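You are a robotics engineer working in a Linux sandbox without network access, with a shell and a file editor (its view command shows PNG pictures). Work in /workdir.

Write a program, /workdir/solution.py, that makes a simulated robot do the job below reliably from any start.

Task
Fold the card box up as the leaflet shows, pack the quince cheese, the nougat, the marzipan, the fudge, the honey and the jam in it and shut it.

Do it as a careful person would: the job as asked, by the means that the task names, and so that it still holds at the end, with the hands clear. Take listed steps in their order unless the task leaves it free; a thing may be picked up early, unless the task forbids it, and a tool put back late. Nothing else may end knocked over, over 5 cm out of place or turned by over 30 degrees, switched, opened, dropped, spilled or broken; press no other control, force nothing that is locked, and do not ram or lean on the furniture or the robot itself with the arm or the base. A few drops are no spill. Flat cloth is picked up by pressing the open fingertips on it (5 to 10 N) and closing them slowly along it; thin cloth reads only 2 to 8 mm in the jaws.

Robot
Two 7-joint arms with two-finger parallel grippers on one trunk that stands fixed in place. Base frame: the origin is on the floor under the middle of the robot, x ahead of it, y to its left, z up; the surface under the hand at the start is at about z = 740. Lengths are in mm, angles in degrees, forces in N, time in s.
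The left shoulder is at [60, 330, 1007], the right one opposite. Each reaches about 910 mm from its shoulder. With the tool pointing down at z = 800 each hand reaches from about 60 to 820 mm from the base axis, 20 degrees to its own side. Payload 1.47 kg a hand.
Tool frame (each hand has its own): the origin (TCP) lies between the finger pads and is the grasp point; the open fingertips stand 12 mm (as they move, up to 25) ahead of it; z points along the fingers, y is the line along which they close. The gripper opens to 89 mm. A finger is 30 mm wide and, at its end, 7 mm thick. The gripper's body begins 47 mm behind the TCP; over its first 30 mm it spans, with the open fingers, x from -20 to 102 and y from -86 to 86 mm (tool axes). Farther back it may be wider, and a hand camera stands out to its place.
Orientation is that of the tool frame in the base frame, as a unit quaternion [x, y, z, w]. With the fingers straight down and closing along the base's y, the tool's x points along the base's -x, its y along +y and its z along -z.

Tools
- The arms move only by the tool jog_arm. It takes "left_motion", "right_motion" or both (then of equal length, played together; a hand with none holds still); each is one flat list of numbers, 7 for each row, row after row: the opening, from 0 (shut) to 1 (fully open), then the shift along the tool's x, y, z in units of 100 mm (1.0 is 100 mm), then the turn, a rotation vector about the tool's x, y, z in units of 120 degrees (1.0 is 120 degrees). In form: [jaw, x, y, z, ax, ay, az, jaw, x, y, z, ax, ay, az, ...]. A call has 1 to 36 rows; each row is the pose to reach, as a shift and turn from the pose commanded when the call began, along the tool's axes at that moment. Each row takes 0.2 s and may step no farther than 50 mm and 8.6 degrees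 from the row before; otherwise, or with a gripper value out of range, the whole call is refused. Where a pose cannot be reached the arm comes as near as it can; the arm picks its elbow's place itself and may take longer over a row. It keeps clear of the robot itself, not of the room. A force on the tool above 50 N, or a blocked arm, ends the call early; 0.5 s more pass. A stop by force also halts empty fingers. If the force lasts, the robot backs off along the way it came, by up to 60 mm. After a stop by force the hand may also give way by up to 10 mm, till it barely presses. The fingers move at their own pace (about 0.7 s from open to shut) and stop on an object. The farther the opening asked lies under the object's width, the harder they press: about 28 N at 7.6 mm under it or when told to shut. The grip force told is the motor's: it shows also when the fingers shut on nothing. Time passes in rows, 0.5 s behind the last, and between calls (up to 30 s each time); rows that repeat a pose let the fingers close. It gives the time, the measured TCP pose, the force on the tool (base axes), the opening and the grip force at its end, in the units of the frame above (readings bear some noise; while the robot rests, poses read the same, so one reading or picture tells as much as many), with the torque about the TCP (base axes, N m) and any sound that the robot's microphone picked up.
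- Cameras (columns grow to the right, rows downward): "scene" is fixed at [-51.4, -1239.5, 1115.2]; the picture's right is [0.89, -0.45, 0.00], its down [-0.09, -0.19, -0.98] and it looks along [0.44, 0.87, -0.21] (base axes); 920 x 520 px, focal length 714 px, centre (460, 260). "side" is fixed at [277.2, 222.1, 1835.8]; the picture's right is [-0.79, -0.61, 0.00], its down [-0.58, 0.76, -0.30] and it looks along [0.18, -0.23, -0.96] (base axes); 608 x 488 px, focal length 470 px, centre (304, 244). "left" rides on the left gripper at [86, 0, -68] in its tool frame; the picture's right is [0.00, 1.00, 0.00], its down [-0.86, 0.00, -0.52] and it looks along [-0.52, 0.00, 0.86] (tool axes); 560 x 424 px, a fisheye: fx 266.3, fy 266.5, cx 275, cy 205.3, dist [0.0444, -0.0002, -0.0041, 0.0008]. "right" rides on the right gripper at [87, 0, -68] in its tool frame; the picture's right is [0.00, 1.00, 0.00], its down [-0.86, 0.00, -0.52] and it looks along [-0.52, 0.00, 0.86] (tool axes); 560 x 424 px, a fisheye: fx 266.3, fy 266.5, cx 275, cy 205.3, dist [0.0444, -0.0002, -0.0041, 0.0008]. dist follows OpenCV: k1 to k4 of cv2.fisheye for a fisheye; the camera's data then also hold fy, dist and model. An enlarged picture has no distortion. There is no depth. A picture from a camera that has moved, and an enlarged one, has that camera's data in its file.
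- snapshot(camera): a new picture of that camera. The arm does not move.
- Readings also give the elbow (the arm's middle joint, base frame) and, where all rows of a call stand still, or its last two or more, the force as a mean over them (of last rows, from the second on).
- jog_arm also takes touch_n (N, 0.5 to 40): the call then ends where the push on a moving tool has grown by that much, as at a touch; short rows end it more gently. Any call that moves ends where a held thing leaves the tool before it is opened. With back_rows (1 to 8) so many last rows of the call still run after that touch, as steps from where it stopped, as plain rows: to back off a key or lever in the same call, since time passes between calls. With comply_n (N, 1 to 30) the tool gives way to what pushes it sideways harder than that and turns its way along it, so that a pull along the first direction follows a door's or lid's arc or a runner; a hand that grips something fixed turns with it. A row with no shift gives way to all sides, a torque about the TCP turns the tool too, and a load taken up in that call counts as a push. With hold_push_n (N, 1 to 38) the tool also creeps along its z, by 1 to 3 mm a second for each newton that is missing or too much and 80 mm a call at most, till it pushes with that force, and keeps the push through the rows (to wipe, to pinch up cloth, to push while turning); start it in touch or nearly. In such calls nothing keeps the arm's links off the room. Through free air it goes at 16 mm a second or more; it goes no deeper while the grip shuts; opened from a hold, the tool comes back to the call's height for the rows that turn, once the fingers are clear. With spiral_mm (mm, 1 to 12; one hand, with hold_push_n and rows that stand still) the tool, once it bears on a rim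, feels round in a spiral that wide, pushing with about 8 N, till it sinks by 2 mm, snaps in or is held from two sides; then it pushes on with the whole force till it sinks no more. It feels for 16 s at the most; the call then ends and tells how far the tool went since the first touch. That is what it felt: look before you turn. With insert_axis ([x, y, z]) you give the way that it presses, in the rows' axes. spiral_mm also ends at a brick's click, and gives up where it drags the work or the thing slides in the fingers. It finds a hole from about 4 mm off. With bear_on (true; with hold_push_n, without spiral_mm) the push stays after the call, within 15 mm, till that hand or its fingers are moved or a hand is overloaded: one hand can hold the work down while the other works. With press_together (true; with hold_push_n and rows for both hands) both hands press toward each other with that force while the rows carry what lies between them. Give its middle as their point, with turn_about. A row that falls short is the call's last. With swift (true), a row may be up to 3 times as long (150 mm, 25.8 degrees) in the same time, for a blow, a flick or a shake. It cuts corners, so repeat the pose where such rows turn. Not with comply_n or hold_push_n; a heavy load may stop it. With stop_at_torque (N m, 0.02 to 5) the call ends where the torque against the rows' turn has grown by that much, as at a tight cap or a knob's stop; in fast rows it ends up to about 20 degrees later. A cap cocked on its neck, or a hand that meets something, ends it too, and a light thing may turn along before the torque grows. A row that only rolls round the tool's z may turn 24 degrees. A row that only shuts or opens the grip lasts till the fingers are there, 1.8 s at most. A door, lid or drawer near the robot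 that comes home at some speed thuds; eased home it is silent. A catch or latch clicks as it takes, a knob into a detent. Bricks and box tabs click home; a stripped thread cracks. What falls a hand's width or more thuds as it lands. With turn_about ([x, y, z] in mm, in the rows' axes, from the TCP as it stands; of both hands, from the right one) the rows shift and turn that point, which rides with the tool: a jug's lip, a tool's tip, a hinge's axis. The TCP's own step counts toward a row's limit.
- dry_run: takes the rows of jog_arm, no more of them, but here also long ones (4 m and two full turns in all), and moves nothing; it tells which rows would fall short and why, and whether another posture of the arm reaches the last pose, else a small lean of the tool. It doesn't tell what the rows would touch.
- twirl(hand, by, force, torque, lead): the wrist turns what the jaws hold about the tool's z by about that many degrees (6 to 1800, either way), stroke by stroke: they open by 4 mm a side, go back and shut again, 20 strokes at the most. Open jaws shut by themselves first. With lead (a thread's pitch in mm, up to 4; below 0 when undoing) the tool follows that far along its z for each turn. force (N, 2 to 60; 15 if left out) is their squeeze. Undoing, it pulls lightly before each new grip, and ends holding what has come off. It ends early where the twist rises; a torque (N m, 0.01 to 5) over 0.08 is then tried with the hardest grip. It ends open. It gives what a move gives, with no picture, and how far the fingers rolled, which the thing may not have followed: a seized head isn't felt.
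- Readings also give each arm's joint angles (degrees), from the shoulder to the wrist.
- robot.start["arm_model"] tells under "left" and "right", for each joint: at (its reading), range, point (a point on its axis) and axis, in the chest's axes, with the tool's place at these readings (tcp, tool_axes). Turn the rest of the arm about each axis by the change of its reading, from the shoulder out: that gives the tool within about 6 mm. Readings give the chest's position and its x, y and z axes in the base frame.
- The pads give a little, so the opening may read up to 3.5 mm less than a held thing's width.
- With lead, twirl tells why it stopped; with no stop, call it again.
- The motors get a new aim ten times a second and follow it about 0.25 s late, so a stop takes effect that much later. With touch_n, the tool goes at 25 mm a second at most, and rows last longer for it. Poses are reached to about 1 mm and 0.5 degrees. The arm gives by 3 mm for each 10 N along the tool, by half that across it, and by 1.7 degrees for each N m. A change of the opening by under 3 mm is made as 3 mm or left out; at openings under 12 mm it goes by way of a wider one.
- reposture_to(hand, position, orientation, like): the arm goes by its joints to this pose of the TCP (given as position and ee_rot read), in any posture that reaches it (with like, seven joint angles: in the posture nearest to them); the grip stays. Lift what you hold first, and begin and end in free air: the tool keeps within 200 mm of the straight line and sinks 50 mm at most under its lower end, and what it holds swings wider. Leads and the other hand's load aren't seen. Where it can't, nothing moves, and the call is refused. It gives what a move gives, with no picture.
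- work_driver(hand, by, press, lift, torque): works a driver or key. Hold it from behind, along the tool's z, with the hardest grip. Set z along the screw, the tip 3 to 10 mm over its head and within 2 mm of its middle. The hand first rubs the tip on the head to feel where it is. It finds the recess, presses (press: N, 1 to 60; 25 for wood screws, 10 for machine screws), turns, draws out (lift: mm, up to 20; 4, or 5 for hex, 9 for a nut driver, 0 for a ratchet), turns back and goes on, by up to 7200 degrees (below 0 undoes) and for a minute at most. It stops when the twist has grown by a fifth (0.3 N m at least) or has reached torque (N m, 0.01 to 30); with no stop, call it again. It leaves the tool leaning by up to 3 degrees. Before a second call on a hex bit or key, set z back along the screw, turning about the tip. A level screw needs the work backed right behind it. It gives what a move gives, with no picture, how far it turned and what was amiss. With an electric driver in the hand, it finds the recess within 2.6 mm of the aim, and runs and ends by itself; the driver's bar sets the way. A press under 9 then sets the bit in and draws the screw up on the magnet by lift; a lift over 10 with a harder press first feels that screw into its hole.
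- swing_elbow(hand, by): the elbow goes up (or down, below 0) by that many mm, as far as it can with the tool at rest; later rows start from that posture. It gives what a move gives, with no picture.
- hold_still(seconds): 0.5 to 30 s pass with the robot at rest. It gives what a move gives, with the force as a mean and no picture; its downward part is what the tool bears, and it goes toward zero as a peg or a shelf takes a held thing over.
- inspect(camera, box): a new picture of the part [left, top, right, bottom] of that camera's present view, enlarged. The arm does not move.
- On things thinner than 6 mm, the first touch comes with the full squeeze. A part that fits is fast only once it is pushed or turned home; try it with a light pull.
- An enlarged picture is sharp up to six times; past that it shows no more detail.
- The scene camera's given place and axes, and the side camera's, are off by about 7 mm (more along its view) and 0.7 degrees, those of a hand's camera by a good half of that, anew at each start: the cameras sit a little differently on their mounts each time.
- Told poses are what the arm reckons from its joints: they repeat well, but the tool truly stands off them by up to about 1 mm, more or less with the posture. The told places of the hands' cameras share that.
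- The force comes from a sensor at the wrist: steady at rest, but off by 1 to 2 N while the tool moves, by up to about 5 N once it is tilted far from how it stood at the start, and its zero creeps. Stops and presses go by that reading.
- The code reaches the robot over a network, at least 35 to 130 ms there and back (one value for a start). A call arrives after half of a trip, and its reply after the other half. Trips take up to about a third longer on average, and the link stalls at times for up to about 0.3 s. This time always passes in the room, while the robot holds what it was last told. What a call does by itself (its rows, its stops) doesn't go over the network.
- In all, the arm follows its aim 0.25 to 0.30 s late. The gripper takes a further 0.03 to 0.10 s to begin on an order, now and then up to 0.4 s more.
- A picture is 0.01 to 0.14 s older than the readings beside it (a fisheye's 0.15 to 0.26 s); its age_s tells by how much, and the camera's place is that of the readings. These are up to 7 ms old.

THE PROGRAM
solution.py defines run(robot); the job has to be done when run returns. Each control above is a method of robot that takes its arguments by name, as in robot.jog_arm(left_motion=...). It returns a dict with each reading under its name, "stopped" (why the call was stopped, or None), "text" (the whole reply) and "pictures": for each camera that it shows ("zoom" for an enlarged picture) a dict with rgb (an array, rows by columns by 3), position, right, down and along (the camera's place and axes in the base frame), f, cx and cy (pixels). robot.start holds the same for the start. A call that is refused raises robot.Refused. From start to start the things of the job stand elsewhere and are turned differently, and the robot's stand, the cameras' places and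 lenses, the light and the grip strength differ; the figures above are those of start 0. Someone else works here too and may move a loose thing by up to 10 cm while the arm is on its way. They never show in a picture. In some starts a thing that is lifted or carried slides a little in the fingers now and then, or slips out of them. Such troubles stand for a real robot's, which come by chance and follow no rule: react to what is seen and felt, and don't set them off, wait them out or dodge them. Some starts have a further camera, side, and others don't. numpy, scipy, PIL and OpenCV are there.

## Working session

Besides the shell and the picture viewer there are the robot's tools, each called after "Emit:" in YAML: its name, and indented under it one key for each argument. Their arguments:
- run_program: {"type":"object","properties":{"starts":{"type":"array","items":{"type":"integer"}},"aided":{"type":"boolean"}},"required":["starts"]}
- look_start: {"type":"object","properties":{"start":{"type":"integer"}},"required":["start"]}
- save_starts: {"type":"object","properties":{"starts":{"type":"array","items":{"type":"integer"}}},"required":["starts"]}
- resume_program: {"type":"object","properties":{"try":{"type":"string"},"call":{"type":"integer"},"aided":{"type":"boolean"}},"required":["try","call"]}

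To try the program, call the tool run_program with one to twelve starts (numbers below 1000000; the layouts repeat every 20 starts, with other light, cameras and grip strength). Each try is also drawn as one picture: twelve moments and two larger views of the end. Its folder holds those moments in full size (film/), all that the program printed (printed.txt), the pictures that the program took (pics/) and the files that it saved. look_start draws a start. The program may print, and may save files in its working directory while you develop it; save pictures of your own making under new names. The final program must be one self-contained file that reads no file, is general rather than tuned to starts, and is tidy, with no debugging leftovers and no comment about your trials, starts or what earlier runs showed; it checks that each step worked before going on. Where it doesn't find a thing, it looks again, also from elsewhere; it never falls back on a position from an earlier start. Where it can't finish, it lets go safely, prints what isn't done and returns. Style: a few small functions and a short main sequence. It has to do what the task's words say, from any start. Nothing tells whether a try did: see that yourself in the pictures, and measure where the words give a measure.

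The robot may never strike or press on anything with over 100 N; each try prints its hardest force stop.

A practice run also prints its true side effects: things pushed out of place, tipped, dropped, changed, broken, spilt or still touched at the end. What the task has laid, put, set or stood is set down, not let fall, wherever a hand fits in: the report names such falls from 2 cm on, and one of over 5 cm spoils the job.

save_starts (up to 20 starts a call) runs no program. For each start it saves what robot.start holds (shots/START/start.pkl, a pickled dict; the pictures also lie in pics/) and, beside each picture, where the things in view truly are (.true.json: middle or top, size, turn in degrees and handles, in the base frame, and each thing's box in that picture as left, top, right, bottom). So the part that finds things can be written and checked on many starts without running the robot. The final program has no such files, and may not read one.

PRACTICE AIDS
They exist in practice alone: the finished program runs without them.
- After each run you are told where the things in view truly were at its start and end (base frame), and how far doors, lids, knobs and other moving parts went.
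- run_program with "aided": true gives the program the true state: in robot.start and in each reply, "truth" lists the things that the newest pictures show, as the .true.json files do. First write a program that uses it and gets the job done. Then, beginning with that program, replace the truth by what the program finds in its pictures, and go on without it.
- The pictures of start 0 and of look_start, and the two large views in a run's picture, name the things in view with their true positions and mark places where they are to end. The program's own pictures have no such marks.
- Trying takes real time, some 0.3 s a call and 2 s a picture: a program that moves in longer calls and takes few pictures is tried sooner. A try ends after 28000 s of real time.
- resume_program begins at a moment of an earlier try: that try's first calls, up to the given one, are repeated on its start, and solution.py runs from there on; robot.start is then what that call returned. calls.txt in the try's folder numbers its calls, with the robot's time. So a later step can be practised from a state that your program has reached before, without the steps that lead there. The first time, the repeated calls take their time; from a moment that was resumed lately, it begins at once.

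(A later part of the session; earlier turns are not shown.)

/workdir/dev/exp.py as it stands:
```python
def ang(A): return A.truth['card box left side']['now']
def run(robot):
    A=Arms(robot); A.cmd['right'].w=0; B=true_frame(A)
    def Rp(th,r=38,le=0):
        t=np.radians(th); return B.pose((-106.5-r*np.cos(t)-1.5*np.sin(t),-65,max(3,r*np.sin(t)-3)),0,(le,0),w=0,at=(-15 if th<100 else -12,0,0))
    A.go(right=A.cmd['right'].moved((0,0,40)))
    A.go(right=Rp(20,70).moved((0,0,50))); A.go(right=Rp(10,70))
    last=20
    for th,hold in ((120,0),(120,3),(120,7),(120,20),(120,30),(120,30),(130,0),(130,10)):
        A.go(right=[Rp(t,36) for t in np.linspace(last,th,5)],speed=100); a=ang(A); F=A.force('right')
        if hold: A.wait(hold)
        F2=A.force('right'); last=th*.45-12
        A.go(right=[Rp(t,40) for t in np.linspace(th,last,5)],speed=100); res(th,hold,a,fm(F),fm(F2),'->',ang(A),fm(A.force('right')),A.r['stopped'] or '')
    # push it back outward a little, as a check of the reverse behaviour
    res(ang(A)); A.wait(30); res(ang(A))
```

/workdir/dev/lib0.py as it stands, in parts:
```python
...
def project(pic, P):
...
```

```bash
cd /workdir && ls && cat dev/lib0.py && cat dev/lib1.py
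```

```text
dev
pics
runs
shots
solution.py
start0
tmp
import numpy as np, cv2, json, time
from scipy.spatial.transform import Rotation as Rot, Slerp

def project(pic, P):
    P=np.asarray(P,float)
    d=P-np.asarray(pic['position'])
    x,y,z=d@np.asarray(pic['right']),d@np.asarray(pic['down']),d@np.asarray(pic['along'])
    if pic.get('model')=='fisheye':
        r=np.hypot(x,y)+1e-9; th=np.arctan2(r,z); k=pic['dist']
        s=th*(1+k[0]*th**2+k[1]*th**4+k[2]*th**6+k[3]*th**8)/r
    else: s=1/np.maximum(z,1e-6)
    return np.stack([pic['cx']+pic['f']*x*s,pic['cy']+pic.get('fy',pic['f'])*y*s],-1)

def yawR(a):
    return Rot.from_euler('z',a,degrees=True).as_matrix()

def rectify(pic,c,yaw,z,ur,vr,k=2):
    u,v=np.meshgrid(np.arange(ur[0],ur[1],1/k),np.arange(vr[0],vr[1],1/k),indexing='ij')
    P=np.stack([u,v,0*u],-1)@yawR(yaw).T+[c[0],c[1],z]
    m=project(pic,P).astype(np.float32)
    return cv2.remap(pic['rgb'],m[...,0],m[...,1],cv2.INTER_CUBIC)

def loadpic(base):
    p=json.load(open(base+'.json')); p['rgb']=cv2.imread(base+'.png')[:,:,::-1].copy(); return p

np.set_printoptions(precision=1,suppress=True,linewidth=220)
DOWN=np.diag([-1.,1,-1]); HANDS=('left','right'); TABLE=740.
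def rv(v): return Rot.from_rotvec(v,degrees=True).as_matrix()
def tipz(w): return 12+np.sqrt(55**2-(35.465-(88.9-w)/2)**2)-42.04
class Pose:
    def __init__(s,p,R,w): s.p,s.R,s.w=np.array(p,float),np.array(R),float(w)
    def moved(s,d=(0,0,0),w=None): return Pose(s.p+d,s.R,s.w if w is None else w)
LOG=open('log.txt','w')
def log(*a):
    print(*a,file=LOG,flush=True)
def fm(v,d=1): return '('+','.join(f'{x:.{d}f}' for x in v)+')'
SHORT={'left side':'Ls','right side':'Rs','left front ear':'Lfe','right front ear':'Rfe','left back ear':'Lbe','right back ear':'Rbe','front wall':'fw','wall top':'wt','inner wall':'iw','back wall':'bw','lid':'lid','lid flap':'flap','left lid wing':'Lw','right lid wing':'Rw'}
class Arms:
    def __init__(s,robot):
        s.robot=robot; s.r=robot.start; s.cmd={h:s.measured(h) for h in HANDS}; s.truth={}; s.bearing=set(); s.n=0; s.note(s.r)
    def measured(s,h): return Pose(s.r[h+'_position'],Rot.from_quat(s.r[h+'_ee_rot']).as_matrix(),s.r[h+'_gripper_width'])
    def force(s,h): return np.array(s.r.get(h+'_mean force',s.r[h+'_ft_force']))
    def note(s,r):
        s.now={t['name']:t for t in r.get('truth',[])}; s.truth.update(s.now)
    def sync(s,h):
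        m=s.measured(h); f=m.R.T@s.force(h)
        s.cmd[h]=Pose(m.p-(m.R@(f*[.15,.15,.3]) if np.linalg.norm(f)>3 else 0),m.R,s.cmd[h].w)
    def state(s,tag=''):
        b=s.truth.get('card box',{})
        a=' '.join(f"{SHORT[n[9:]]}={t['now']:.0f}" for n,t in sorted(s.now.items()) if 'now' in t and abs(t['now'])>.5)
        e=' '.join(f"{h[0].upper()}:"+(f"e{fm(s.measured(h).p-s.cmd[h].p)}" if np.linalg.norm(s.measured(h).p-s.cmd[h].p)>1.3 else '')+(f"F{fm(s.force(h))}" if np.linalg.norm(s.force(h))>.9 else '')+f"w{s.r[h+'_gripper_width']:.0f}" for h in HANDS)
        snd=[l for l in s.r['text'].split('\n') if 'sound' in l or 'heard' in l or 'short' in l]
        log(f"#{s.n} t{s.r['time_s']:.0f} {tag} | {fm(b.get('centre',[0]),0)}y{b.get('yaw',0):.0f}{' TILT%d'%b['tilt'] if b.get('tilt') else ''} {a} | {e}",(s.r['stopped'] or '')[:60],*[x[:150] for x in snd])
    def call(s,name,**k):
        r=getattr(s.robot,name)(**k); s.n+=1; s.note(r)
        print(f'#{s.n}',name,r['text'],file=FULL,flush=True)
        if 'left_position' in r: s.r=r
        return r
    def go(s,left=None,right=None,speed=150,turn=40,tag='',**opt):
        ways={h:(w if isinstance(w,list) else [w]) for h,w in (('left',left),('right',right)) if w is not None}
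        m=max(map(len,ways.values())); rows={h:[] for h in ways}; at={h:s.cmd[h] for h in ways}
        for i in range(m):
            to={h:w[min(i,len(w)-1)] for h,w in ways.items()}
            n=1
            for h in ways:
                n=max(n,np.linalg.norm(to[h].p-at[h].p)/(speed*.2),np.degrees(Rot.from_matrix(at[h].R.T@to[h].R).magnitude())/(turn*.2))
            n=int(np.ceil(n-1e-6))
            for h in ways:
                a,b=at[h],to[h]; w=Rot.from_matrix(a.R.T@b.R).as_rotvec(degrees=True)
                rows[h]+=[Pose(a.p+(b.p-a.p)*k/n,a.R@rv(w*k/n),a.w+(b.w-a.w)*k/n) for k in range(1,n+1)]
            at=to
        s.bearing-=set(ways)
        if opt.get('bear_on'): s.bearing|=set(ways)
        total=len(next(iter(rows.values()))); step=20
        step=int(np.ceil(total/np.ceil(total/36)))
        for i in range(0,total,step):
            k={}
            for h in ways:
                c=s.cmd[h]
                k[h+'_motion']=[float(x) for q in rows[h][i:i+step] for x in (min(1,max(0,q.w/88.9)),*(c.R.T@(q.p-c.p)/100),*(Rot.from_matrix(c.R.T@q.R).as_rotvec(degrees=True)/120))]
            r=s.call('jog_arm',**k,**opt)
            for h in ways:
                s.cmd[h]=rows[h][i:i+step][-1]
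                if r['stopped'] or 'hold_push_n' in opt: s.sync(h)
            if r['stopped']:
                for h in HANDS:
                    if h not in ways and h not in s.bearing and np.linalg.norm(s.measured(h).p-s.cmd[h].p)>1.5: s.sync(h)
                break
        s.state(tag)
        return r['stopped']
    def wait(s,t,tag=''):
        s.call('hold_still',seconds=t); s.state(tag)
    def zoom(s,name,P,w=300,cam='scene'):
        sc=s.robot.start.get('pictures',{}).get(cam) or CAMS.get(cam) or CAMS.setdefault(cam,s.call('snapshot',camera=cam)['pictures'][cam])
        c=project(sc,P); h=w*sc['f']/np.linalg.norm(np.array(P)-sc['position'])/2; a=1.77 if cam=='scene' else 1.25
        W,H=(920,520) if cam=='scene' else (608,488)
        r=s.call('inspect',camera=cam,box=[max(0,c[0]-h),max(0,c[1]-h/a),min(W,c[0]+h),min(H,c[1]+h/a)])
        cv2.imwrite(f'z_{s.n:03d}_{name}.png',r['pictures']['zoom']['rgb'][:,:,::-1])
    def snap(s,cam,name=''):
        r=s.call('snapshot',camera=cam); p=r['pictures'][cam]
        cv2.imwrite(f'z_{s.n:03d}_{cam}_{name}.png',p['rgb'][:,:,::-1]); return p
CAMS={}
def res(*a): print(*a,file=open('res.txt','a'))
FULL=open('full.txt','w')
class Frame:
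    def __init__(s,c,yaw): s.c=np.array([c[0],c[1],TABLE]); s.yaw=yaw; s.R=yawR(yaw)
    def P(s,u,v,z=0): return s.c+s.R@[u,v,z]
    def pose(s,tip,yaw=0,lean=(0,0),w=0,at=(0,0,0)):
        """lean: degrees that the body leans toward +u, +v; at: offset from the middle of the tips (tool axes)."""
        R=s.R@rv([-lean[1],lean[0],0])@yawR(yaw)@DOWN
        return Pose(s.P(*tip)-R@(np.array(at,float)+[0,0,tipz(w)]),R,w)
def true_frame(A):
    b=A.truth['card box']; yaw=b['yaw']
    for n in ('card box lid','card box back wall','card box front wall'):
        pass
    t=A.now.get('card box lid'); 
    if t and abs(A.now.get('card box back wall',{'now':0})['now'])<2 and abs(t['now'])<2:
        d=np.array(t['centre'])-b['centre']; yaw=np.degrees(np.arctan2(-d[0],d[1]))
    return Frame(b['centre'],yaw)
```

```bash
cd /workdir && ls runs && tail -n 90 runs/012_start10/solution.py && cat dev/mk.sh dev/last dev/mont.py
```

```text
002_start10
003_start17
004_start10
005_start10
006_start10
007_start10
008_start10
009_start10
010_start10
011_start10
012_start10
013_start10
014_start10
015_start10
                rows[h]+=[Pose(a.p+(b.p-a.p)*k/n,a.R@rv(w*k/n),a.w+(b.w-a.w)*k/n) for k in range(1,n+1)]
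            at=to
        s.bearing-=set(ways)
        if opt.get('bear_on'): s.bearing|=set(ways)
        total=len(next(iter(rows.values()))); step=20
        step=int(np.ceil(total/np.ceil(total/36)))
        for i in range(0,total,step):
            k={}
            for h in ways:
                c=s.cmd[h]
                k[h+'_motion']=[float(x) for q in rows[h][i:i+step] for x in (min(1,max(0,q.w/88.9)),*(c.R.T@(q.p-c.p)/100),*(Rot.from_matrix(c.R.T@q.R).as_rotvec(degrees=True)/120))]
            r=s.call('jog_arm',**k,**opt)
            for h in ways:
                s.cmd[h]=rows[h][i:i+step][-1]
                if r['stopped'] or 'hold_push_n' in opt: s.sync(h)
            if r['stopped']:
                for h in HANDS:
                    if h not in ways and h not in s.bearing and np.linalg.norm(s.measured(h).p-s.cmd[h].p)>1.5: s.sync(h)
                break
        s.state(tag)
        return r['stopped']
    def wait(s,t,tag=''):
        s.call('hold_still',seconds=t); s.state(tag)
    def zoom(s,name,P,w=300,cam='scene'):
        sc=s.robot.start['pictures'].get(cam) or CAMS[cam]
        c=project(sc,P); h=w*sc['f']/np.linalg.norm(np.array(P)-sc['position'])/2; a=1.77 if cam=='scene' else 1.25
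        W,H=(920,520) if cam=='scene' else (608,488)
        r=s.call('inspect',camera=cam,box=[max(0,c[0]-h),max(0,c[1]-h/a),min(W,c[0]+h),min(H,c[1]+h/a)])
        cv2.imwrite(f'z_{s.n:03d}_{name}.png',r['pictures']['zoom']['rgb'][:,:,::-1])
    def snap(s,cam,name=''):
        r=s.call('snapshot',camera=cam); p=r['pictures'][cam]
        cv2.imwrite(f'z_{s.n:03d}_{cam}_{name}.png',p['rgb'][:,:,::-1]); return p
FULL=open('full.txt','w')
class Frame:
    def __init__(s,c,yaw): s.c=np.array([c[0],c[1],TABLE]); s.yaw=yaw; s.R=yawR(yaw)
    def P(s,u,v,z=0): return s.c+s.R@[u,v,z]
    def pose(s,tip,yaw=0,lean=(0,0),w=0,at=(0,0,0)):
        """lean: degrees that the body leans toward +u, +v; at: offset from the middle of the tips (tool axes)."""
        R=s.R@rv([-lean[1],lean[0],0])@yawR(yaw)@DOWN
        return Pose(s.P(*tip)-R@(np.array(at,float)+[0,0,tipz(w)]),R,w)
def true_frame(A):
    b=A.truth['card box']; yaw=b['yaw']
    for n in ('card box lid','card box back wall','card box front wall'):
        pass
    t=A.now.get('card box lid'); 
    if t and abs(A.now.get('card box back wall',{'now':0})['now'])<2 and abs(t['now'])<2:
        d=np.array(t['centre'])-b['centre']; yaw=np.degrees(np.arctan2(-d[0],d[1]))
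    return Frame(b['centre'],yaw)
def ang(A): return A.truth['card box left side']['now']
def res(*a): print(*a,file=open('res.txt','a'))
def trial(A,N,flush):
    B=true_frame(A); W=88
    Rp=lambda u,z,le: B.pose((u,0,z),-90,(le,0),w=W,at=(0,-W/2,0))
    A.go(right=Rp(-166,25,-5)); A.go(right=Rp(-166,-1,-5),speed=40)
    off=np.zeros(3)
    A.go(right=Rp(-145,0,-5),speed=40)
    off=B.R.T@(A.cmd['right'].p-Rp(-158,0,-5).p)
    for th in (0,0,4,8,12,17,23,30,38,46):
        t=np.radians(th); F=-B.R.T@A.force('right'); n=np.array([np.cos(t),0,-np.sin(t)])
        if th==0: want=np.array([N,0,-2.])
        else: want=n*N+np.array([np.sin(t),0,np.cos(t)])*min(4,th*.3)
        d=(want-F)*[1,.5,.4]
        if th>0: d=n*(d@n)*.6+[0,d[1],0]+np.array([0,0,0])
        off=off+np.clip(d,-6,6)
        p=Rp(-106.5-51.5*np.cos(t),51.5*np.sin(t),-5+flush*th)
        A.go(right=p.moved(B.R@off),speed=60)
        e=B.R.T@(A.measured('right').p-p.p)
        res(f'N{N} [{th}] {ang(A):.0f} pos{fm(e)} off{fm(off)} F{fm(B.R.T@A.force("right"))} L{fm(A.force("left"))} {A.truth["card box"]["centre"]}',A.r['stopped'] or '')
        if (th>12 and ang(A)<2) or A.r["stopped"]: break
    A.zoom(f'top',B.P(-120,0,20),300)
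    a=ang(A)
    A.go(right=Rp(-175,50,-5),speed=40); res('released',a,'->',ang(A))
    return ang(A)>6
def run(robot):
    A=Arms(robot); B=true_frame(A)
    L=lambda z: B.pose((85,30,z),0,(12,0))
    L=lambda z: B.pose((75,40,z),0,(10,15))
    A.go(L(60)); A.go(L(8)); A.go(left=[L(-16)],speed=20,tag='hold')
    for N,fl in ((17,0),(17,.6)):
        A.go(left=L(-16))
        if trial(A,N,fl): break
    else: return
    B=true_frame(A); W=60
    Rp=lambda u,z,le=-15: B.pose((u,-20,z),-90,(le,0),w=W,at=(0,-W/2,0))
    A.go(right=Rp(-170,30)); A.go(right=Rp(-170,2))
    for u,z in ((-150,6),(-135,18),(-118,26),(-108,26),(-100,26),(-90,26),(-80,26)):
        A.go(right=Rp(u,z),speed=30); a=ang(A); F=A.force('right')
        A.go(right=Rp(u-28,z),speed=60); res(u,z,a,fm(F),'->',ang(A),fm(A.force('right')))
    A.zoom('end',B.P(-120,0,20),300)
    A.wait(5); res(ang(A)); A.wait(20); res(ang(A))
#!/bin/bash
cd /workdir; cat dev/lib0.py dev/lib1.py ${1:-dev/exp.py} > solution.py
#!/bin/bash
ls -dt /workdir/runs/* | head -1
import sys,glob,cv2,numpy as np,os
d=sorted(glob.glob('/workdir/runs/*'),key=os.path.getmtime)[-1] if len(sys.argv)<2 or sys.argv[1]=='-' else glob.glob('/workdir/runs/'+sys.argv[1]+'*')[0]
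pat=sys.argv[2] if len(sys.argv)>2 else 'z_*'
W=int(sys.argv[3]) if len(sys.argv)>3 else 600
fs=sorted(glob.glob(d+'/'+pat+'.png')); ims=[]
for f in fs:
    i=cv2.imread(f); i=cv2.resize(i,(W,int(W*i.shape[0]/i.shape[1])),interpolation=cv2.INTER_AREA)
    cv2.putText(i,os.path.basename(f)[2:-4],(5,18),0,0.6,(0,255,255),2); ims.append(i)
n=min(len(ims),max(1,1800//W)); rows=[]
for r in range(0,len(ims),n):
    g=ims[r:r+n]; h=max(i.shape[0] for i in g)
    g=[cv2.copyMakeBorder(i,0,h-i.shape[0],0,0,0) for i in g]+[np.zeros((h,W,3),np.uint8)]*(n-len(g)); rows.append(np.hstack(g))
cv2.imwrite('/workdir/tmp/m.png',np.vstack(rows)); print(d,len(fs))
```

View /workdir/start0/pics/000_side.png

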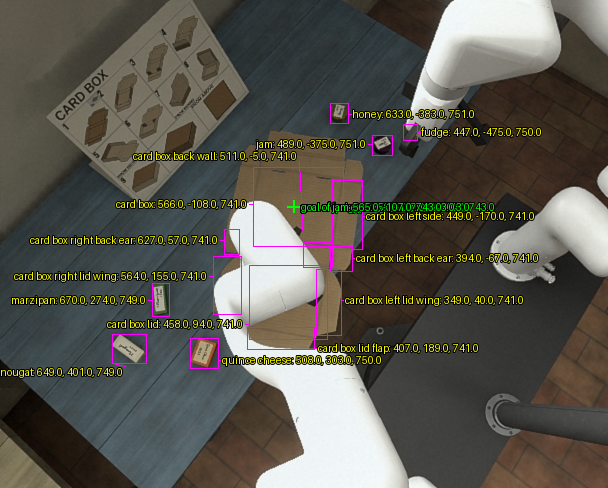

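```bash
cd /workdir && ls tmp runs/002_start10 runs/003_start17 runs/002_start10/pics | head -80; cat shots/10/pics/000_left.true.json | head -c 3000
```

```text
runs/002_start10:
blank.png
calls.txt
film
film.png
leaf_0.png
leaf_1.png
leaf_2.png
leaf_3.png
leaf_4.png
leaf_5.png
leaf_all.png
pics
printed.txt
solution.py

runs/002_start10/pics:
000_left.json
000_left.png
000_right.json
000_right.png
000_scene.json
000_scene.png
000_side.json
000_side.png
001_zoom.json
001_zoom.png
002_zoom.json
002_zoom.png
003_zoom.json
003_zoom.png
004_zoom.json
004_zoom.png
005_zoom.json
005_zoom.png
006_zoom.json
006_zoom.png
007_zoom.json
007_zoom.png
008_zoom.json
008_zoom.png

runs/003_start17:
calls.txt
film
film.png
gx_0.5.png
gx_0.png
gx_1.png
gx_all.png
gy_0.5.png
gy_0.png
gy_1.png
gy_all.png
pics
printed.txt
solution.py

tmp:
all_left.png
all_right.png
all_scene.png
all_side.png
g.png
leaf.png
m.png
rect.png
{"time_s": 0.0, "things": [{"name": "card box", "centre": [588.0, 40.0, 741.0], "size": [213.0, 183.0, 3.0], "yaw": -1.0, "tilt": 0, "foot_top_z": [740.0, 743.0], "box": [48, 142, 165, 261]}, {"name": "quince cheese", "centre": [803.0, 413.0, 750.0], "size": [56.0, 44.0, 20.0], "yaw": 116.0, "tilt": 0, "foot_top_z": [740.0, 760.0], "box": [301, 289, 336, 317]}, {"name": "card box inside", "top": [588.0, 41.0, 743.0], "size": [186.0, 146.0], "yaw": -1.0}, {"name": "nougat", "centre": [600.0, 450.0, 749.0], "size": [30.0, 72.0, 18.0], "yaw": -59.0, "tilt": 0, "foot_top_z": [740.0, 758.0], "box": [336, 194, 372, 241]}, {"name": "marzipan", "centre": [413.0, 550.0, 749.0], "size": [30.0, 72.0, 18.0], "yaw": 13.0, "tilt": 0, "foot_top_z": [740.0, 758.0], "box": [412, 79, 470, 122]}, {"name": "fudge", "centre": [434.0, -211.0, 750.0], "size": [56.0, 44.0, 20.0], "yaw": -40.0, "tilt":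 0, "foot_top_z": [740.0, 760.0], "box": [-25, 117, 2, 163]}, {"name": "honey", "centre": [472.0, -385.0, 751.0], "size": [48.0, 48.0, 22.0], "yaw": -117.0, "tilt": 0, "foot_top_z": [740.0, 762.0], "box": [-42, 154, -32, 178]}, {"name": "jam", "centre": [553.0, -275.0, 751.0], "size": [48.0, 48.0, 22.0], "yaw": 88.0, "tilt": 0, "foot_top_z": [740.0, 762.0], "box": [-17, 184, 3, 209]}, {"name": "card box left front ear", "centre": [453.0, -75.0, 741.0], "handles": [[463.0, -97.0, 741.0]], "moves": "turns", "axis": [-1.0, 0.03, 0.0], "pivot": [453.0, -45.0, 741.0], "now": -0.0, "shut_open": [90.0, 0.0], "box": [20, 122, 52, 155]}, {"name": "card box left lid wing", "centre": [472.0, 275.0, 741.0], "handles": [[457.0, 287.0, 741.0]], "moves": "turns", "axis": [0.03, 1.0, 0.0], "pivot": [492.0, 271.0, 741.0], "now": 0.0, "shut_open": [90.0, 0.0], "box": [176, 116, 294, 152]}, {"name": "card box wall top", "centre": [585.0, -107.0, 741.0], "moves": "turns", "axis": [-1.0, 0.03, 0.0], "pivot": [585.0, -103.0, 741.0], "now": -0.0, "shut_open": [90.0, 0.0], "box": [27, 152, 68, 250]}, {"name": "card box inner wall", "centre": [584.0, -135.0, 741.0], "handles": [[583.0, -152.0, 741.0]], "moves": "turns", "axis": [-1.0, 0.03, 0.0], "pivot": [584.0, -110.0, 741.0], "now": -0.0, "shut_open": [90.0, 0.0], "box": [13, 152, 66, 250]}, {"name": "card box front wall", "centre": [585.0, -78.0, 741.0], "moves": "turns", "axis": [-1.0, 0.03, 0.0], "pivot": [586.0, -52.0, 741.0], "now": -0.0, "shut_open": [90.0, 0.0], "box": [29, 147, 86, 254]}, {"name": "card box left side", "centre": [456.0, 43.0, 741.0], "moves": "turns", "axis": [0.03, 1.0, 0.0], "pivot": [482.0, 42.0, 741.0], "now": 0.0, "shut_open": [90.0, 0.0], "box": [38, 108, 141, 157]}, {"name": "card box lid flap", "centre": [597.0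, 376.0, 741.0], "handles": [[597.0, 390.0, 741.0]], "moves": "turns", "axis": [1.0, -0.03, 0.0], "pivot": [596.0, 355.0, 741.0], "now": 0.0, "shut_open": [90.0, 0.0], "box": [290, 153, 329, 262]}, {"name": "card box lid", "centre": [594.0, 269.0, 741.0], "moves": "turns", "axis": [1.0, -0.03, 0.0], "pivot"
```

View /workdir/runs/002_start10/leaf_all.png

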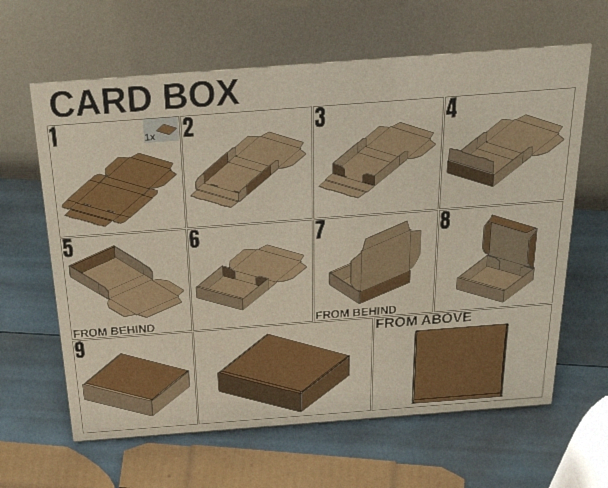

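View /workdir/runs/003_start17/gx_all.png

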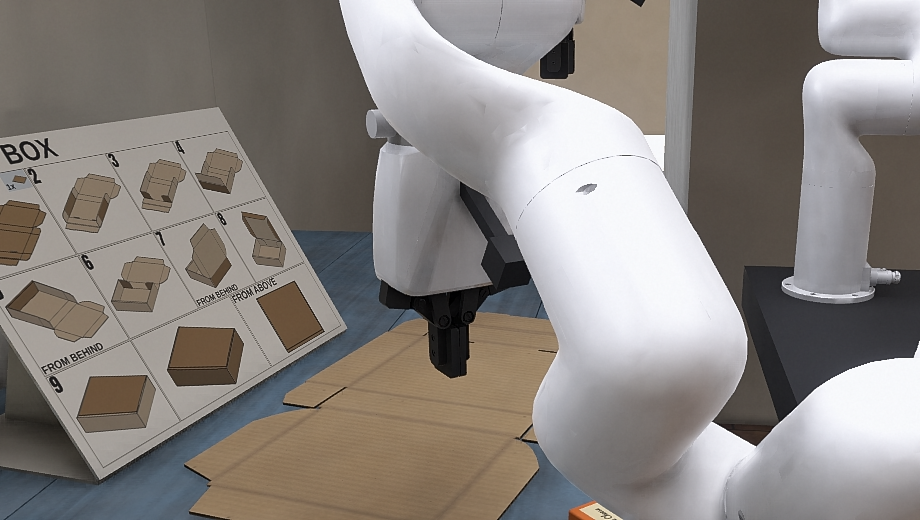

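View /workdir/runs/003_start17/gy_all.png

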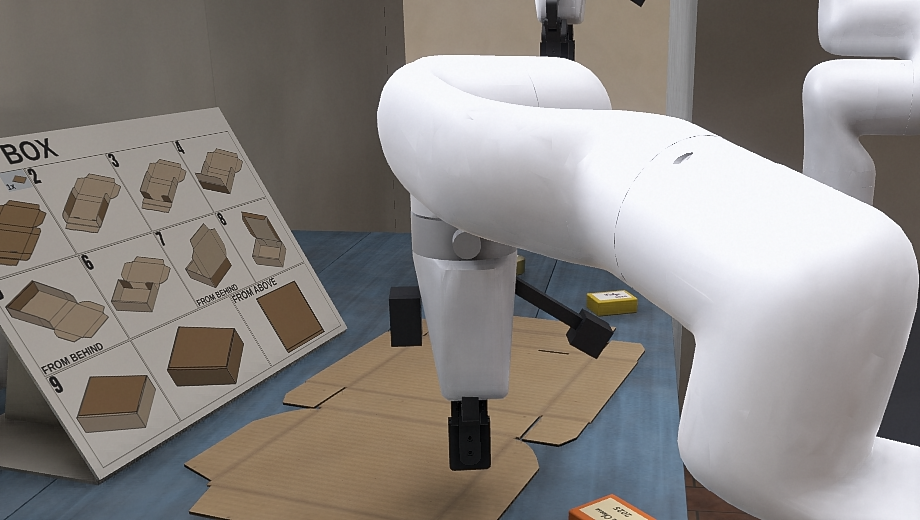

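```bash
cd /workdir && cat > dev/plan.py <<'EOF'
import sys,pickle,json,glob
sys.path.insert(0,'dev')
from lib0 import *
ims=[]
for s in range(20):
    st=pickle.load(open(f'shots/{s}/start.pkl','rb'))
    T={}
    for f in glob.glob(f'shots/{s}/pics/*.true.json'):
        for t in json.load(open(f))['things']: T[t['name']]=t
    k=.36
    u,v=np.meshgrid(np.arange(1000,100,-1/k),np.arange(650,-600,-1/k),indexing='ij')
    P=np.stack([u,v,0*u+741],-1)
    out=np.zeros(u.shape+(3,),np.uint8); best=np.full(u.shape,-1.)
    for cam in ('left','right'):
        p=st['pictures'][cam]; m=project(p,P).astype(np.float32)
        im=cv2.remap(p['rgb'],m[...,0],m[...,1],cv2.INTER_LINEAR)
        H,W=p['rgb'].shape[:2]
        ok=(m[...,0]>0)&(m[...,0]<W-1)&(m[...,1]>0)&(m[...,1]<H-1)
        sc=np.where(ok,1000/np.linalg.norm(P-p['position'],axis=-1),-2)
        sc=np.where(ok&(m[...,1]>235)&(im.max(-1)<45),.01,sc)
        out[sc>best]=im[sc>best]; best=np.maximum(best,sc)
    out=np.clip(out*(110/np.median(out.max(-1))),0,255).astype(np.uint8)[:,:,::-1].copy()
    px=lambda p:(int((650-p[1])*k),int((1000-p[0])*k))
    for y,c in ((330,(0,255,255)),(-330,(255,0,255))): cv2.circle(out,px((60,y)),int(712*k),c,1)
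    for n in ('quince cheese','nougat','marzipan','fudge','honey','jam'):
        if n in T: cv2.circle(out,px(T[n]['centre']),3,(0,0,255),-1)
    b=T['card box']; cv2.putText(out,f"{s}: {b['centre'][0]:.0f},{b['centre'][1]:.0f} y{b['yaw']:.0f}",(3,14),0,.5,(255,255,255),1)
    ims.append(out)
cv2.imwrite('tmp/plan.png',np.vstack([np.hstack(ims[i:i+4]) for i in range(0,20,4)]))
EOF
python3 dev/plan.py
```

```text
(no output)
```

View /workdir/tmp/plan.png

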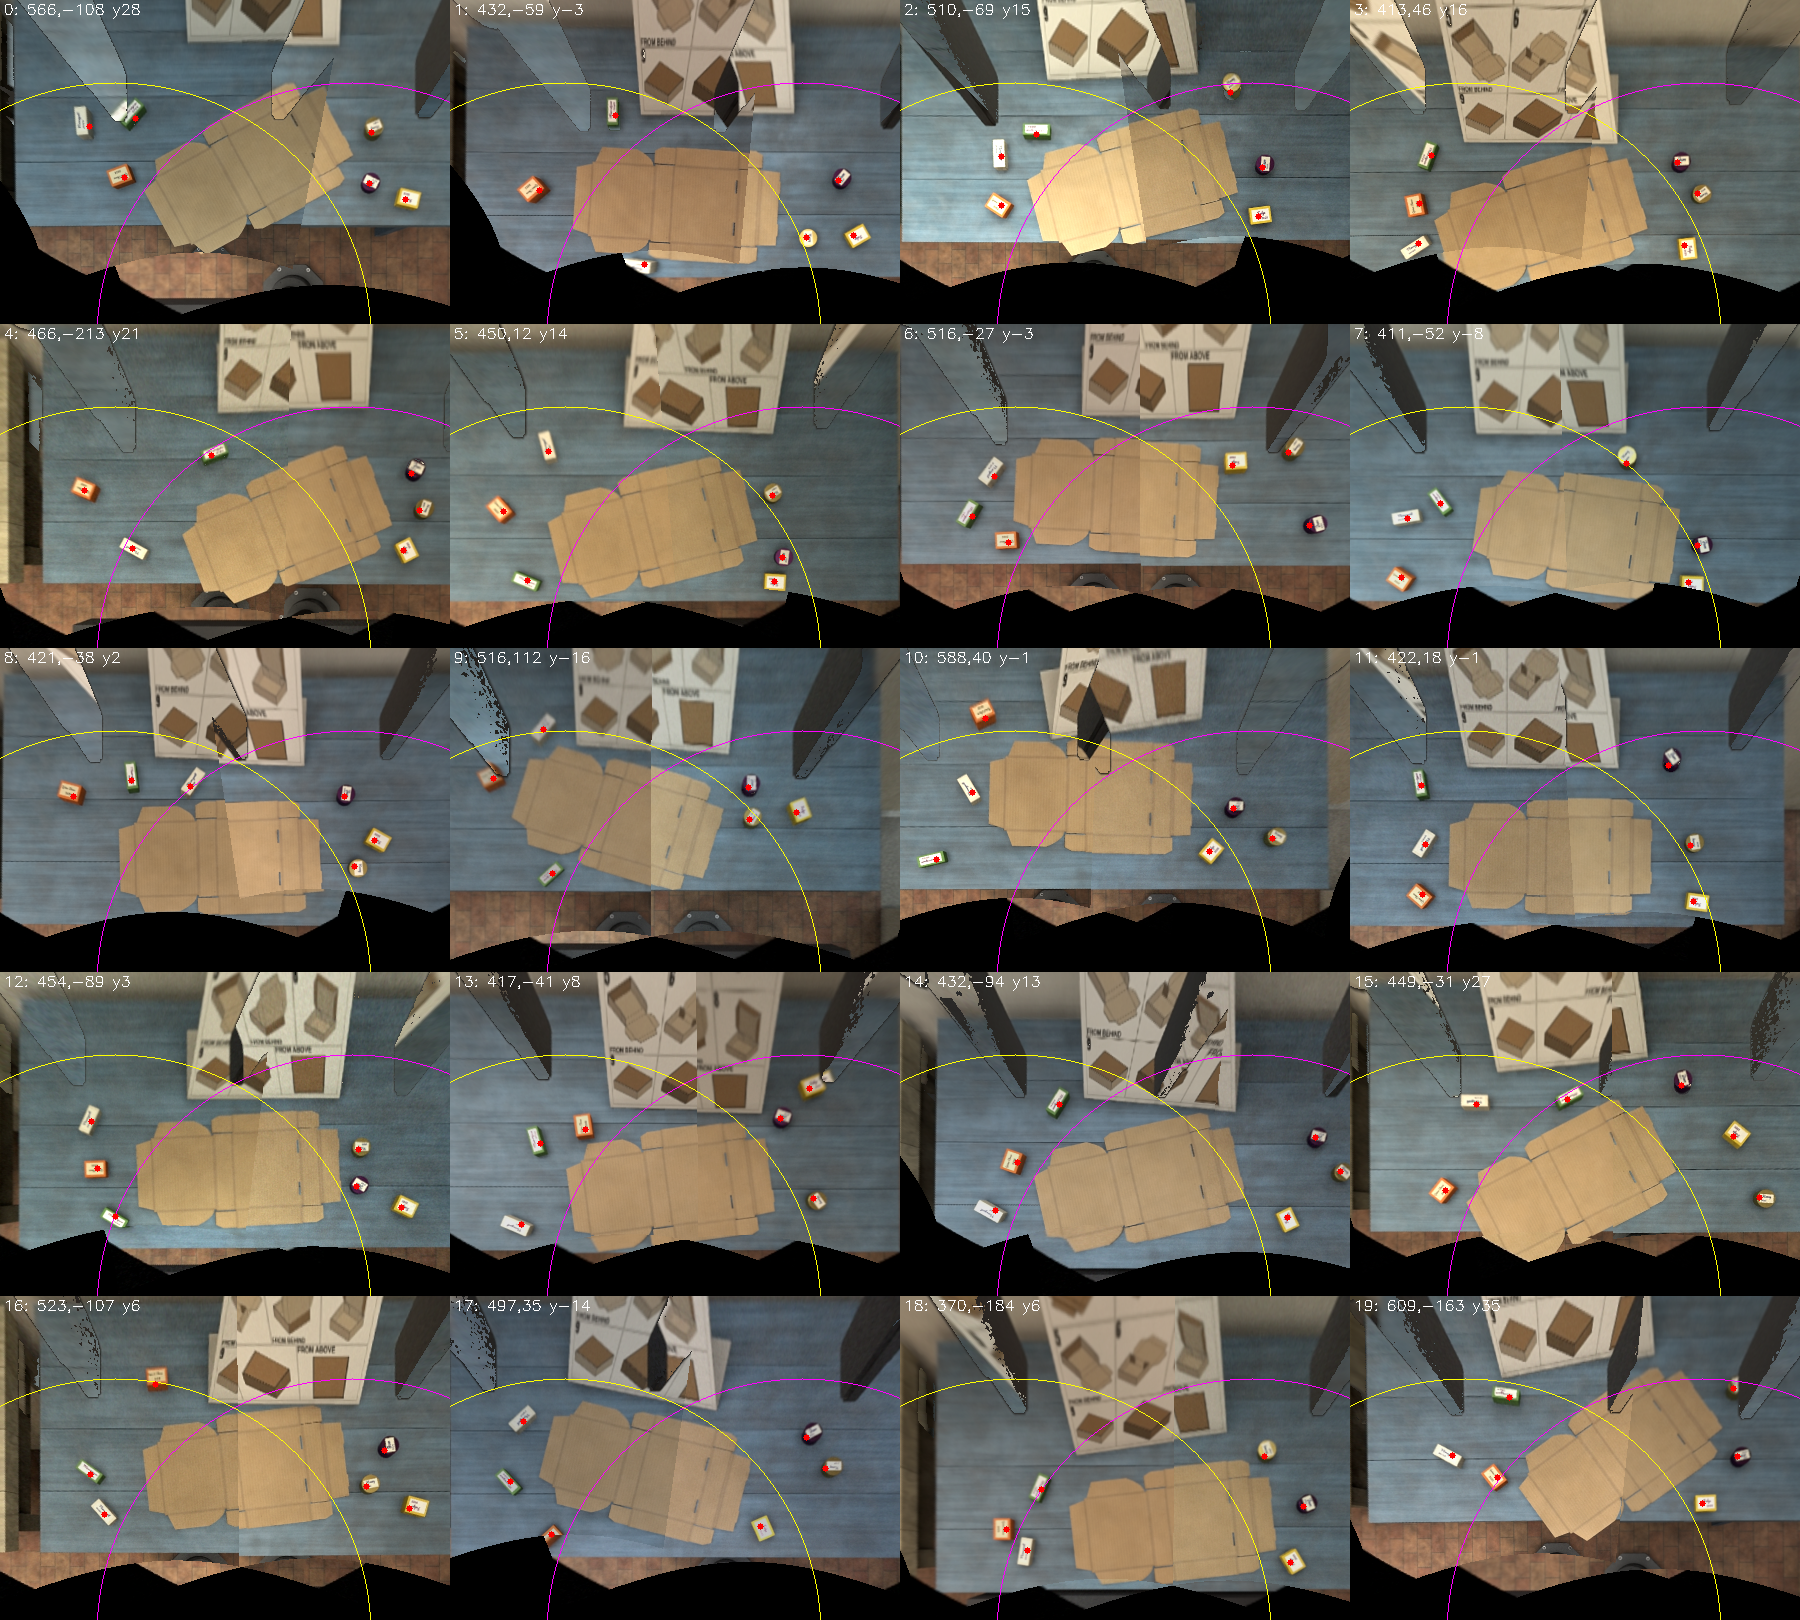

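```bash
cd /workdir && cat runs/012_start10/res.txt | cut -c1-170; sed -n 1,8p runs/012_start10/log.txt | cut -c1-200; grep -n "bear_on" runs/*/solution.py | grep -v "opt.get" | cut -c1-220 | head
```

```text
N17 [0] -0 pos(8.5,0.4,-0.5) off(18.5,-1.3,1.2) F(-13.9,-1.5,3.5) L(2.7,0.9,24.3) [598.0, 38.0, 741.0] 
N17 [0] -0 pos(9.9,0.2,-0.7) off(21.6,-2.1,1.8) F(-16.3,-1.6,3.1) L(4.6,0.1,23.2) [599.0, 38.0, 741.0] 
N17 [4] 1 pos(11.5,-1.7,-3.2) off(22.0,-2.9,1.8) F(-14.1,-1.2,0.0) L(5.5,0.2,23.1) [601.0, 37.0, 741.0] 
N17 [8] 5 pos(11.9,-2.1,-3.6) off(23.8,-3.5,1.5) F(-16.1,-2.1,-0.1) L(6.3,-0.2,22.6) [601.0, 37.0, 741.0] 
N17 [12] 8 pos(12.9,-3.5,-4.4) off(24.6,-4.5,1.4) F(-15.9,-1.4,-0.2) L(7.4,-0.2,22.3) [603.0, 36.0, 741.0] 
N17 [17] 13 pos(12.9,-3.8,-4.3) off(25.5,-5.2,1.1) F(-17.1,-1.8,-0.3) L(8.0,-0.4,22.1) [603.0, 36.0, 741.0] 
N17 [23] 19 pos(14.3,-5.2,-4.3) off(25.9,-6.1,0.9) F(-15.5,-2.0,0.2) L(8.6,-0.2,21.7) [605.0, 36.0, 741.0] 
N17 [30] 28 pos(15.1,-4.7,-2.3) off(26.9,-7.1,0.3) F(-17.2,-3.1,3.9) L(9.2,-0.3,21.6) [605.0, 36.0, 741.0] 
N17 [38] 41 pos(17.5,-4.9,1.0) off(26.8,-8.7,0.4) F(-13.8,-0.3,5.4) L(9.1,-0.3,21.6) [605.0, 36.0, 741.0] 
N17 [46] 53 pos(20.4,-4.7,3.0) off(27.6,-8.8,-0.4) F(-12.2,-0.2,9.0) L(9.0,-0.2,21.7) [605.0, 36.0, 741.0] 
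released 53.0 -> 23.0
-150 6 23.0 (0.0,0.2,0.2) -> 23.0 (0.0,0.1,0.2)
-135 18 43.3 (-7.1,-0.3,2.2) -> 23.8 (-0.1,0.0,0.1)
-118 26 58.1 (-6.6,0.2,2.2) -> 26.0 (0.0,-0.1,-0.1)
-108 26 25.8 (-0.2,-0.1,0.2) -> 25.8 (0.0,0.1,-0.1)
-100 26 25.8 (-0.1,0.3,0.2) -> 25.8 (0.1,0.0,0.1)
-90 26 25.8 (-0.2,-0.1,-0.1) -> 25.8 (-0.1,-0.1,0.6)
-80 26 25.8 (-0.1,0.0,-0.1) -> 25.8 (0.0,-0.1,0.0)
25.8
25.8
#1 t4  | (588,40,741)y-1  | L:e(0.8,1.6,1.2)w0 R:w89 
#2 t6  | (588,40,741)y-1  | L:w0 R:w89 
#3 t8 hold | (592,38,741)y-1  | L:e(3.0,-1.5,21.2)F(-11.6,5.5,30.3)w0 R:w89 
#4 t8  | (592,38,741)y-1  | L:e(3.2,-1.6,21.1)F(-11.0,5.3,30.0)w0 R:w89 
#5 t11  | (592,38,741)y-1  | L:e(3.9,-2.0,21.0)F(-8.8,4.0,28.8)w0 R:e(0.3,-0.1,1.3)w89 
#6 t13  | (593,38,741)y-1  | L:e(4.1,-2.1,21.0)F(-8.5,3.9,28.9)w0 R:F(-0.7,-0.2,1.8)w89 
#7 t14  | (595,38,741)y-1  | L:e(5.9,-1.8,21.1)F(-2.2,1.6,26.3)w0 R:e(-7.9,1.3,-0.4)F(-11.6,-2.4,5.0)w89 
#8 t15  | (598,38,741)y-1  | L:e(8.1,-1.0,21.0)F(2.7,0.9,24.3)w0 R:e(-9.9,1.9,-1.7)F(-13.9,-1.2,3.5)w89 
runs/005_start10/solution.py:124:    A.go(left=[L(5)]*6,hold_push_n=22,bear_on=True,tag='hold')
```

```bash
cd /workdir && python3 - <<'EOF'
import cv2
i=cv2.imread('runs/002_start10/blank.png'); print(i.shape)
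import pickle
st=pickle.load(open('shots/12/start.pkl','rb'))
print(st['arm_model']); print(st.keys())
EOF
```

```text
(488, 608, 3)
{'left': {'at': [74.04, -19.34, -49.9, 118.47, -15.3, 74.78, -150.29], 'range': [[-175.0, 175.0], [-116.0, 118.0], [-175.0, 175.0], [-3.0, 181.0], [-175.0, 175.0], [-95.0, 178.0], [-175.0, 175.0]], 'point': [[60.0, 330.0, 0.0], [60.0, 330.0, 0.0], [33.3, 423.3, 276.5], [80.7, 403.7, 287.7], [394.5, 246.9, 270.0], [394.5, 246.9, 270.0], [460.4, 209.2, 173.0]], 'axis': [[0.0, 0.0, -1.0], [0.9614, 0.275, 0.0], [0.0911, -0.3184, -0.9436], [0.4208, 0.871, -0.2533], [-0.8368, 0.4806, 0.2623], [0.4983, 0.867, 0.0014], [-0.0009, -0.0011, 1.0]], 'slides': [False, False, False, False, False, False, False], 'tcp': [460.6, 209.3, 23.2], 'tool_axes': [[-1.0, 0.0031, -0.0009], [0.0031, 1.0, 0.0011], [0.0009, 0.0011, -1.0]]}, 'right': {'at': [78.22, -34.82, -44.62, 120.5, -23.73, 86.15, -139.09], 'range': [[-175.0, 175.0], [-116.0, 118.0], [-175.0, 175.0], [-3.0, 181.0], [-175.0, 175.0], [-95.0, 178.0], [-175.0, 175.0]], 'point': [[60.0, -330.0, 0.0], [60.0, -330.0, 0.0], [25.8, -493.8, 240.6], [68.2, -471.3, 261.9], [350.5, -268.0, 309.9], [350.5, -268.0, 309.9], [408.1, -218.3, 212.9]], 'axis': [[0.0, 0.0, 1.0], [-0.9789, 0.2042, 0.0], [-0.1166, -0.5589, 0.821], [-0.5791, 0.7098, 0.401], [0.7544, 0.653, -0.0666], [-0.6545, 0.756, -0.0006], [0.0008, -0.0002, -1.0]], 'slides': [False, False, False, False, False, False, False], 'tcp': [408.2, -218.3, 63.1], 'tool_axes': [[-1.0, 0.0004, -0.0008], [0.0004, 1.0, -0.0002], [0.0008, -0.0002, -1.0]]}}
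dict_keys(['stopped', 'text', 'time_s', 'left_position', 'left_ee_rot', 'left_ft_force', 'left_wrist_torque', 'left_gripper_width', 'left_gripper_force', 'left_joint angles', 'left_elbow', 'right_position', 'right_ee_rot', 'right_ft_force', 'right_wrist_torque', 'right_gripper_width', 'right_gripper_force', 'right_joint angles', 'right_elbow', 'chest position', 'chest axes', 'pictures', 'arm_model'])
```

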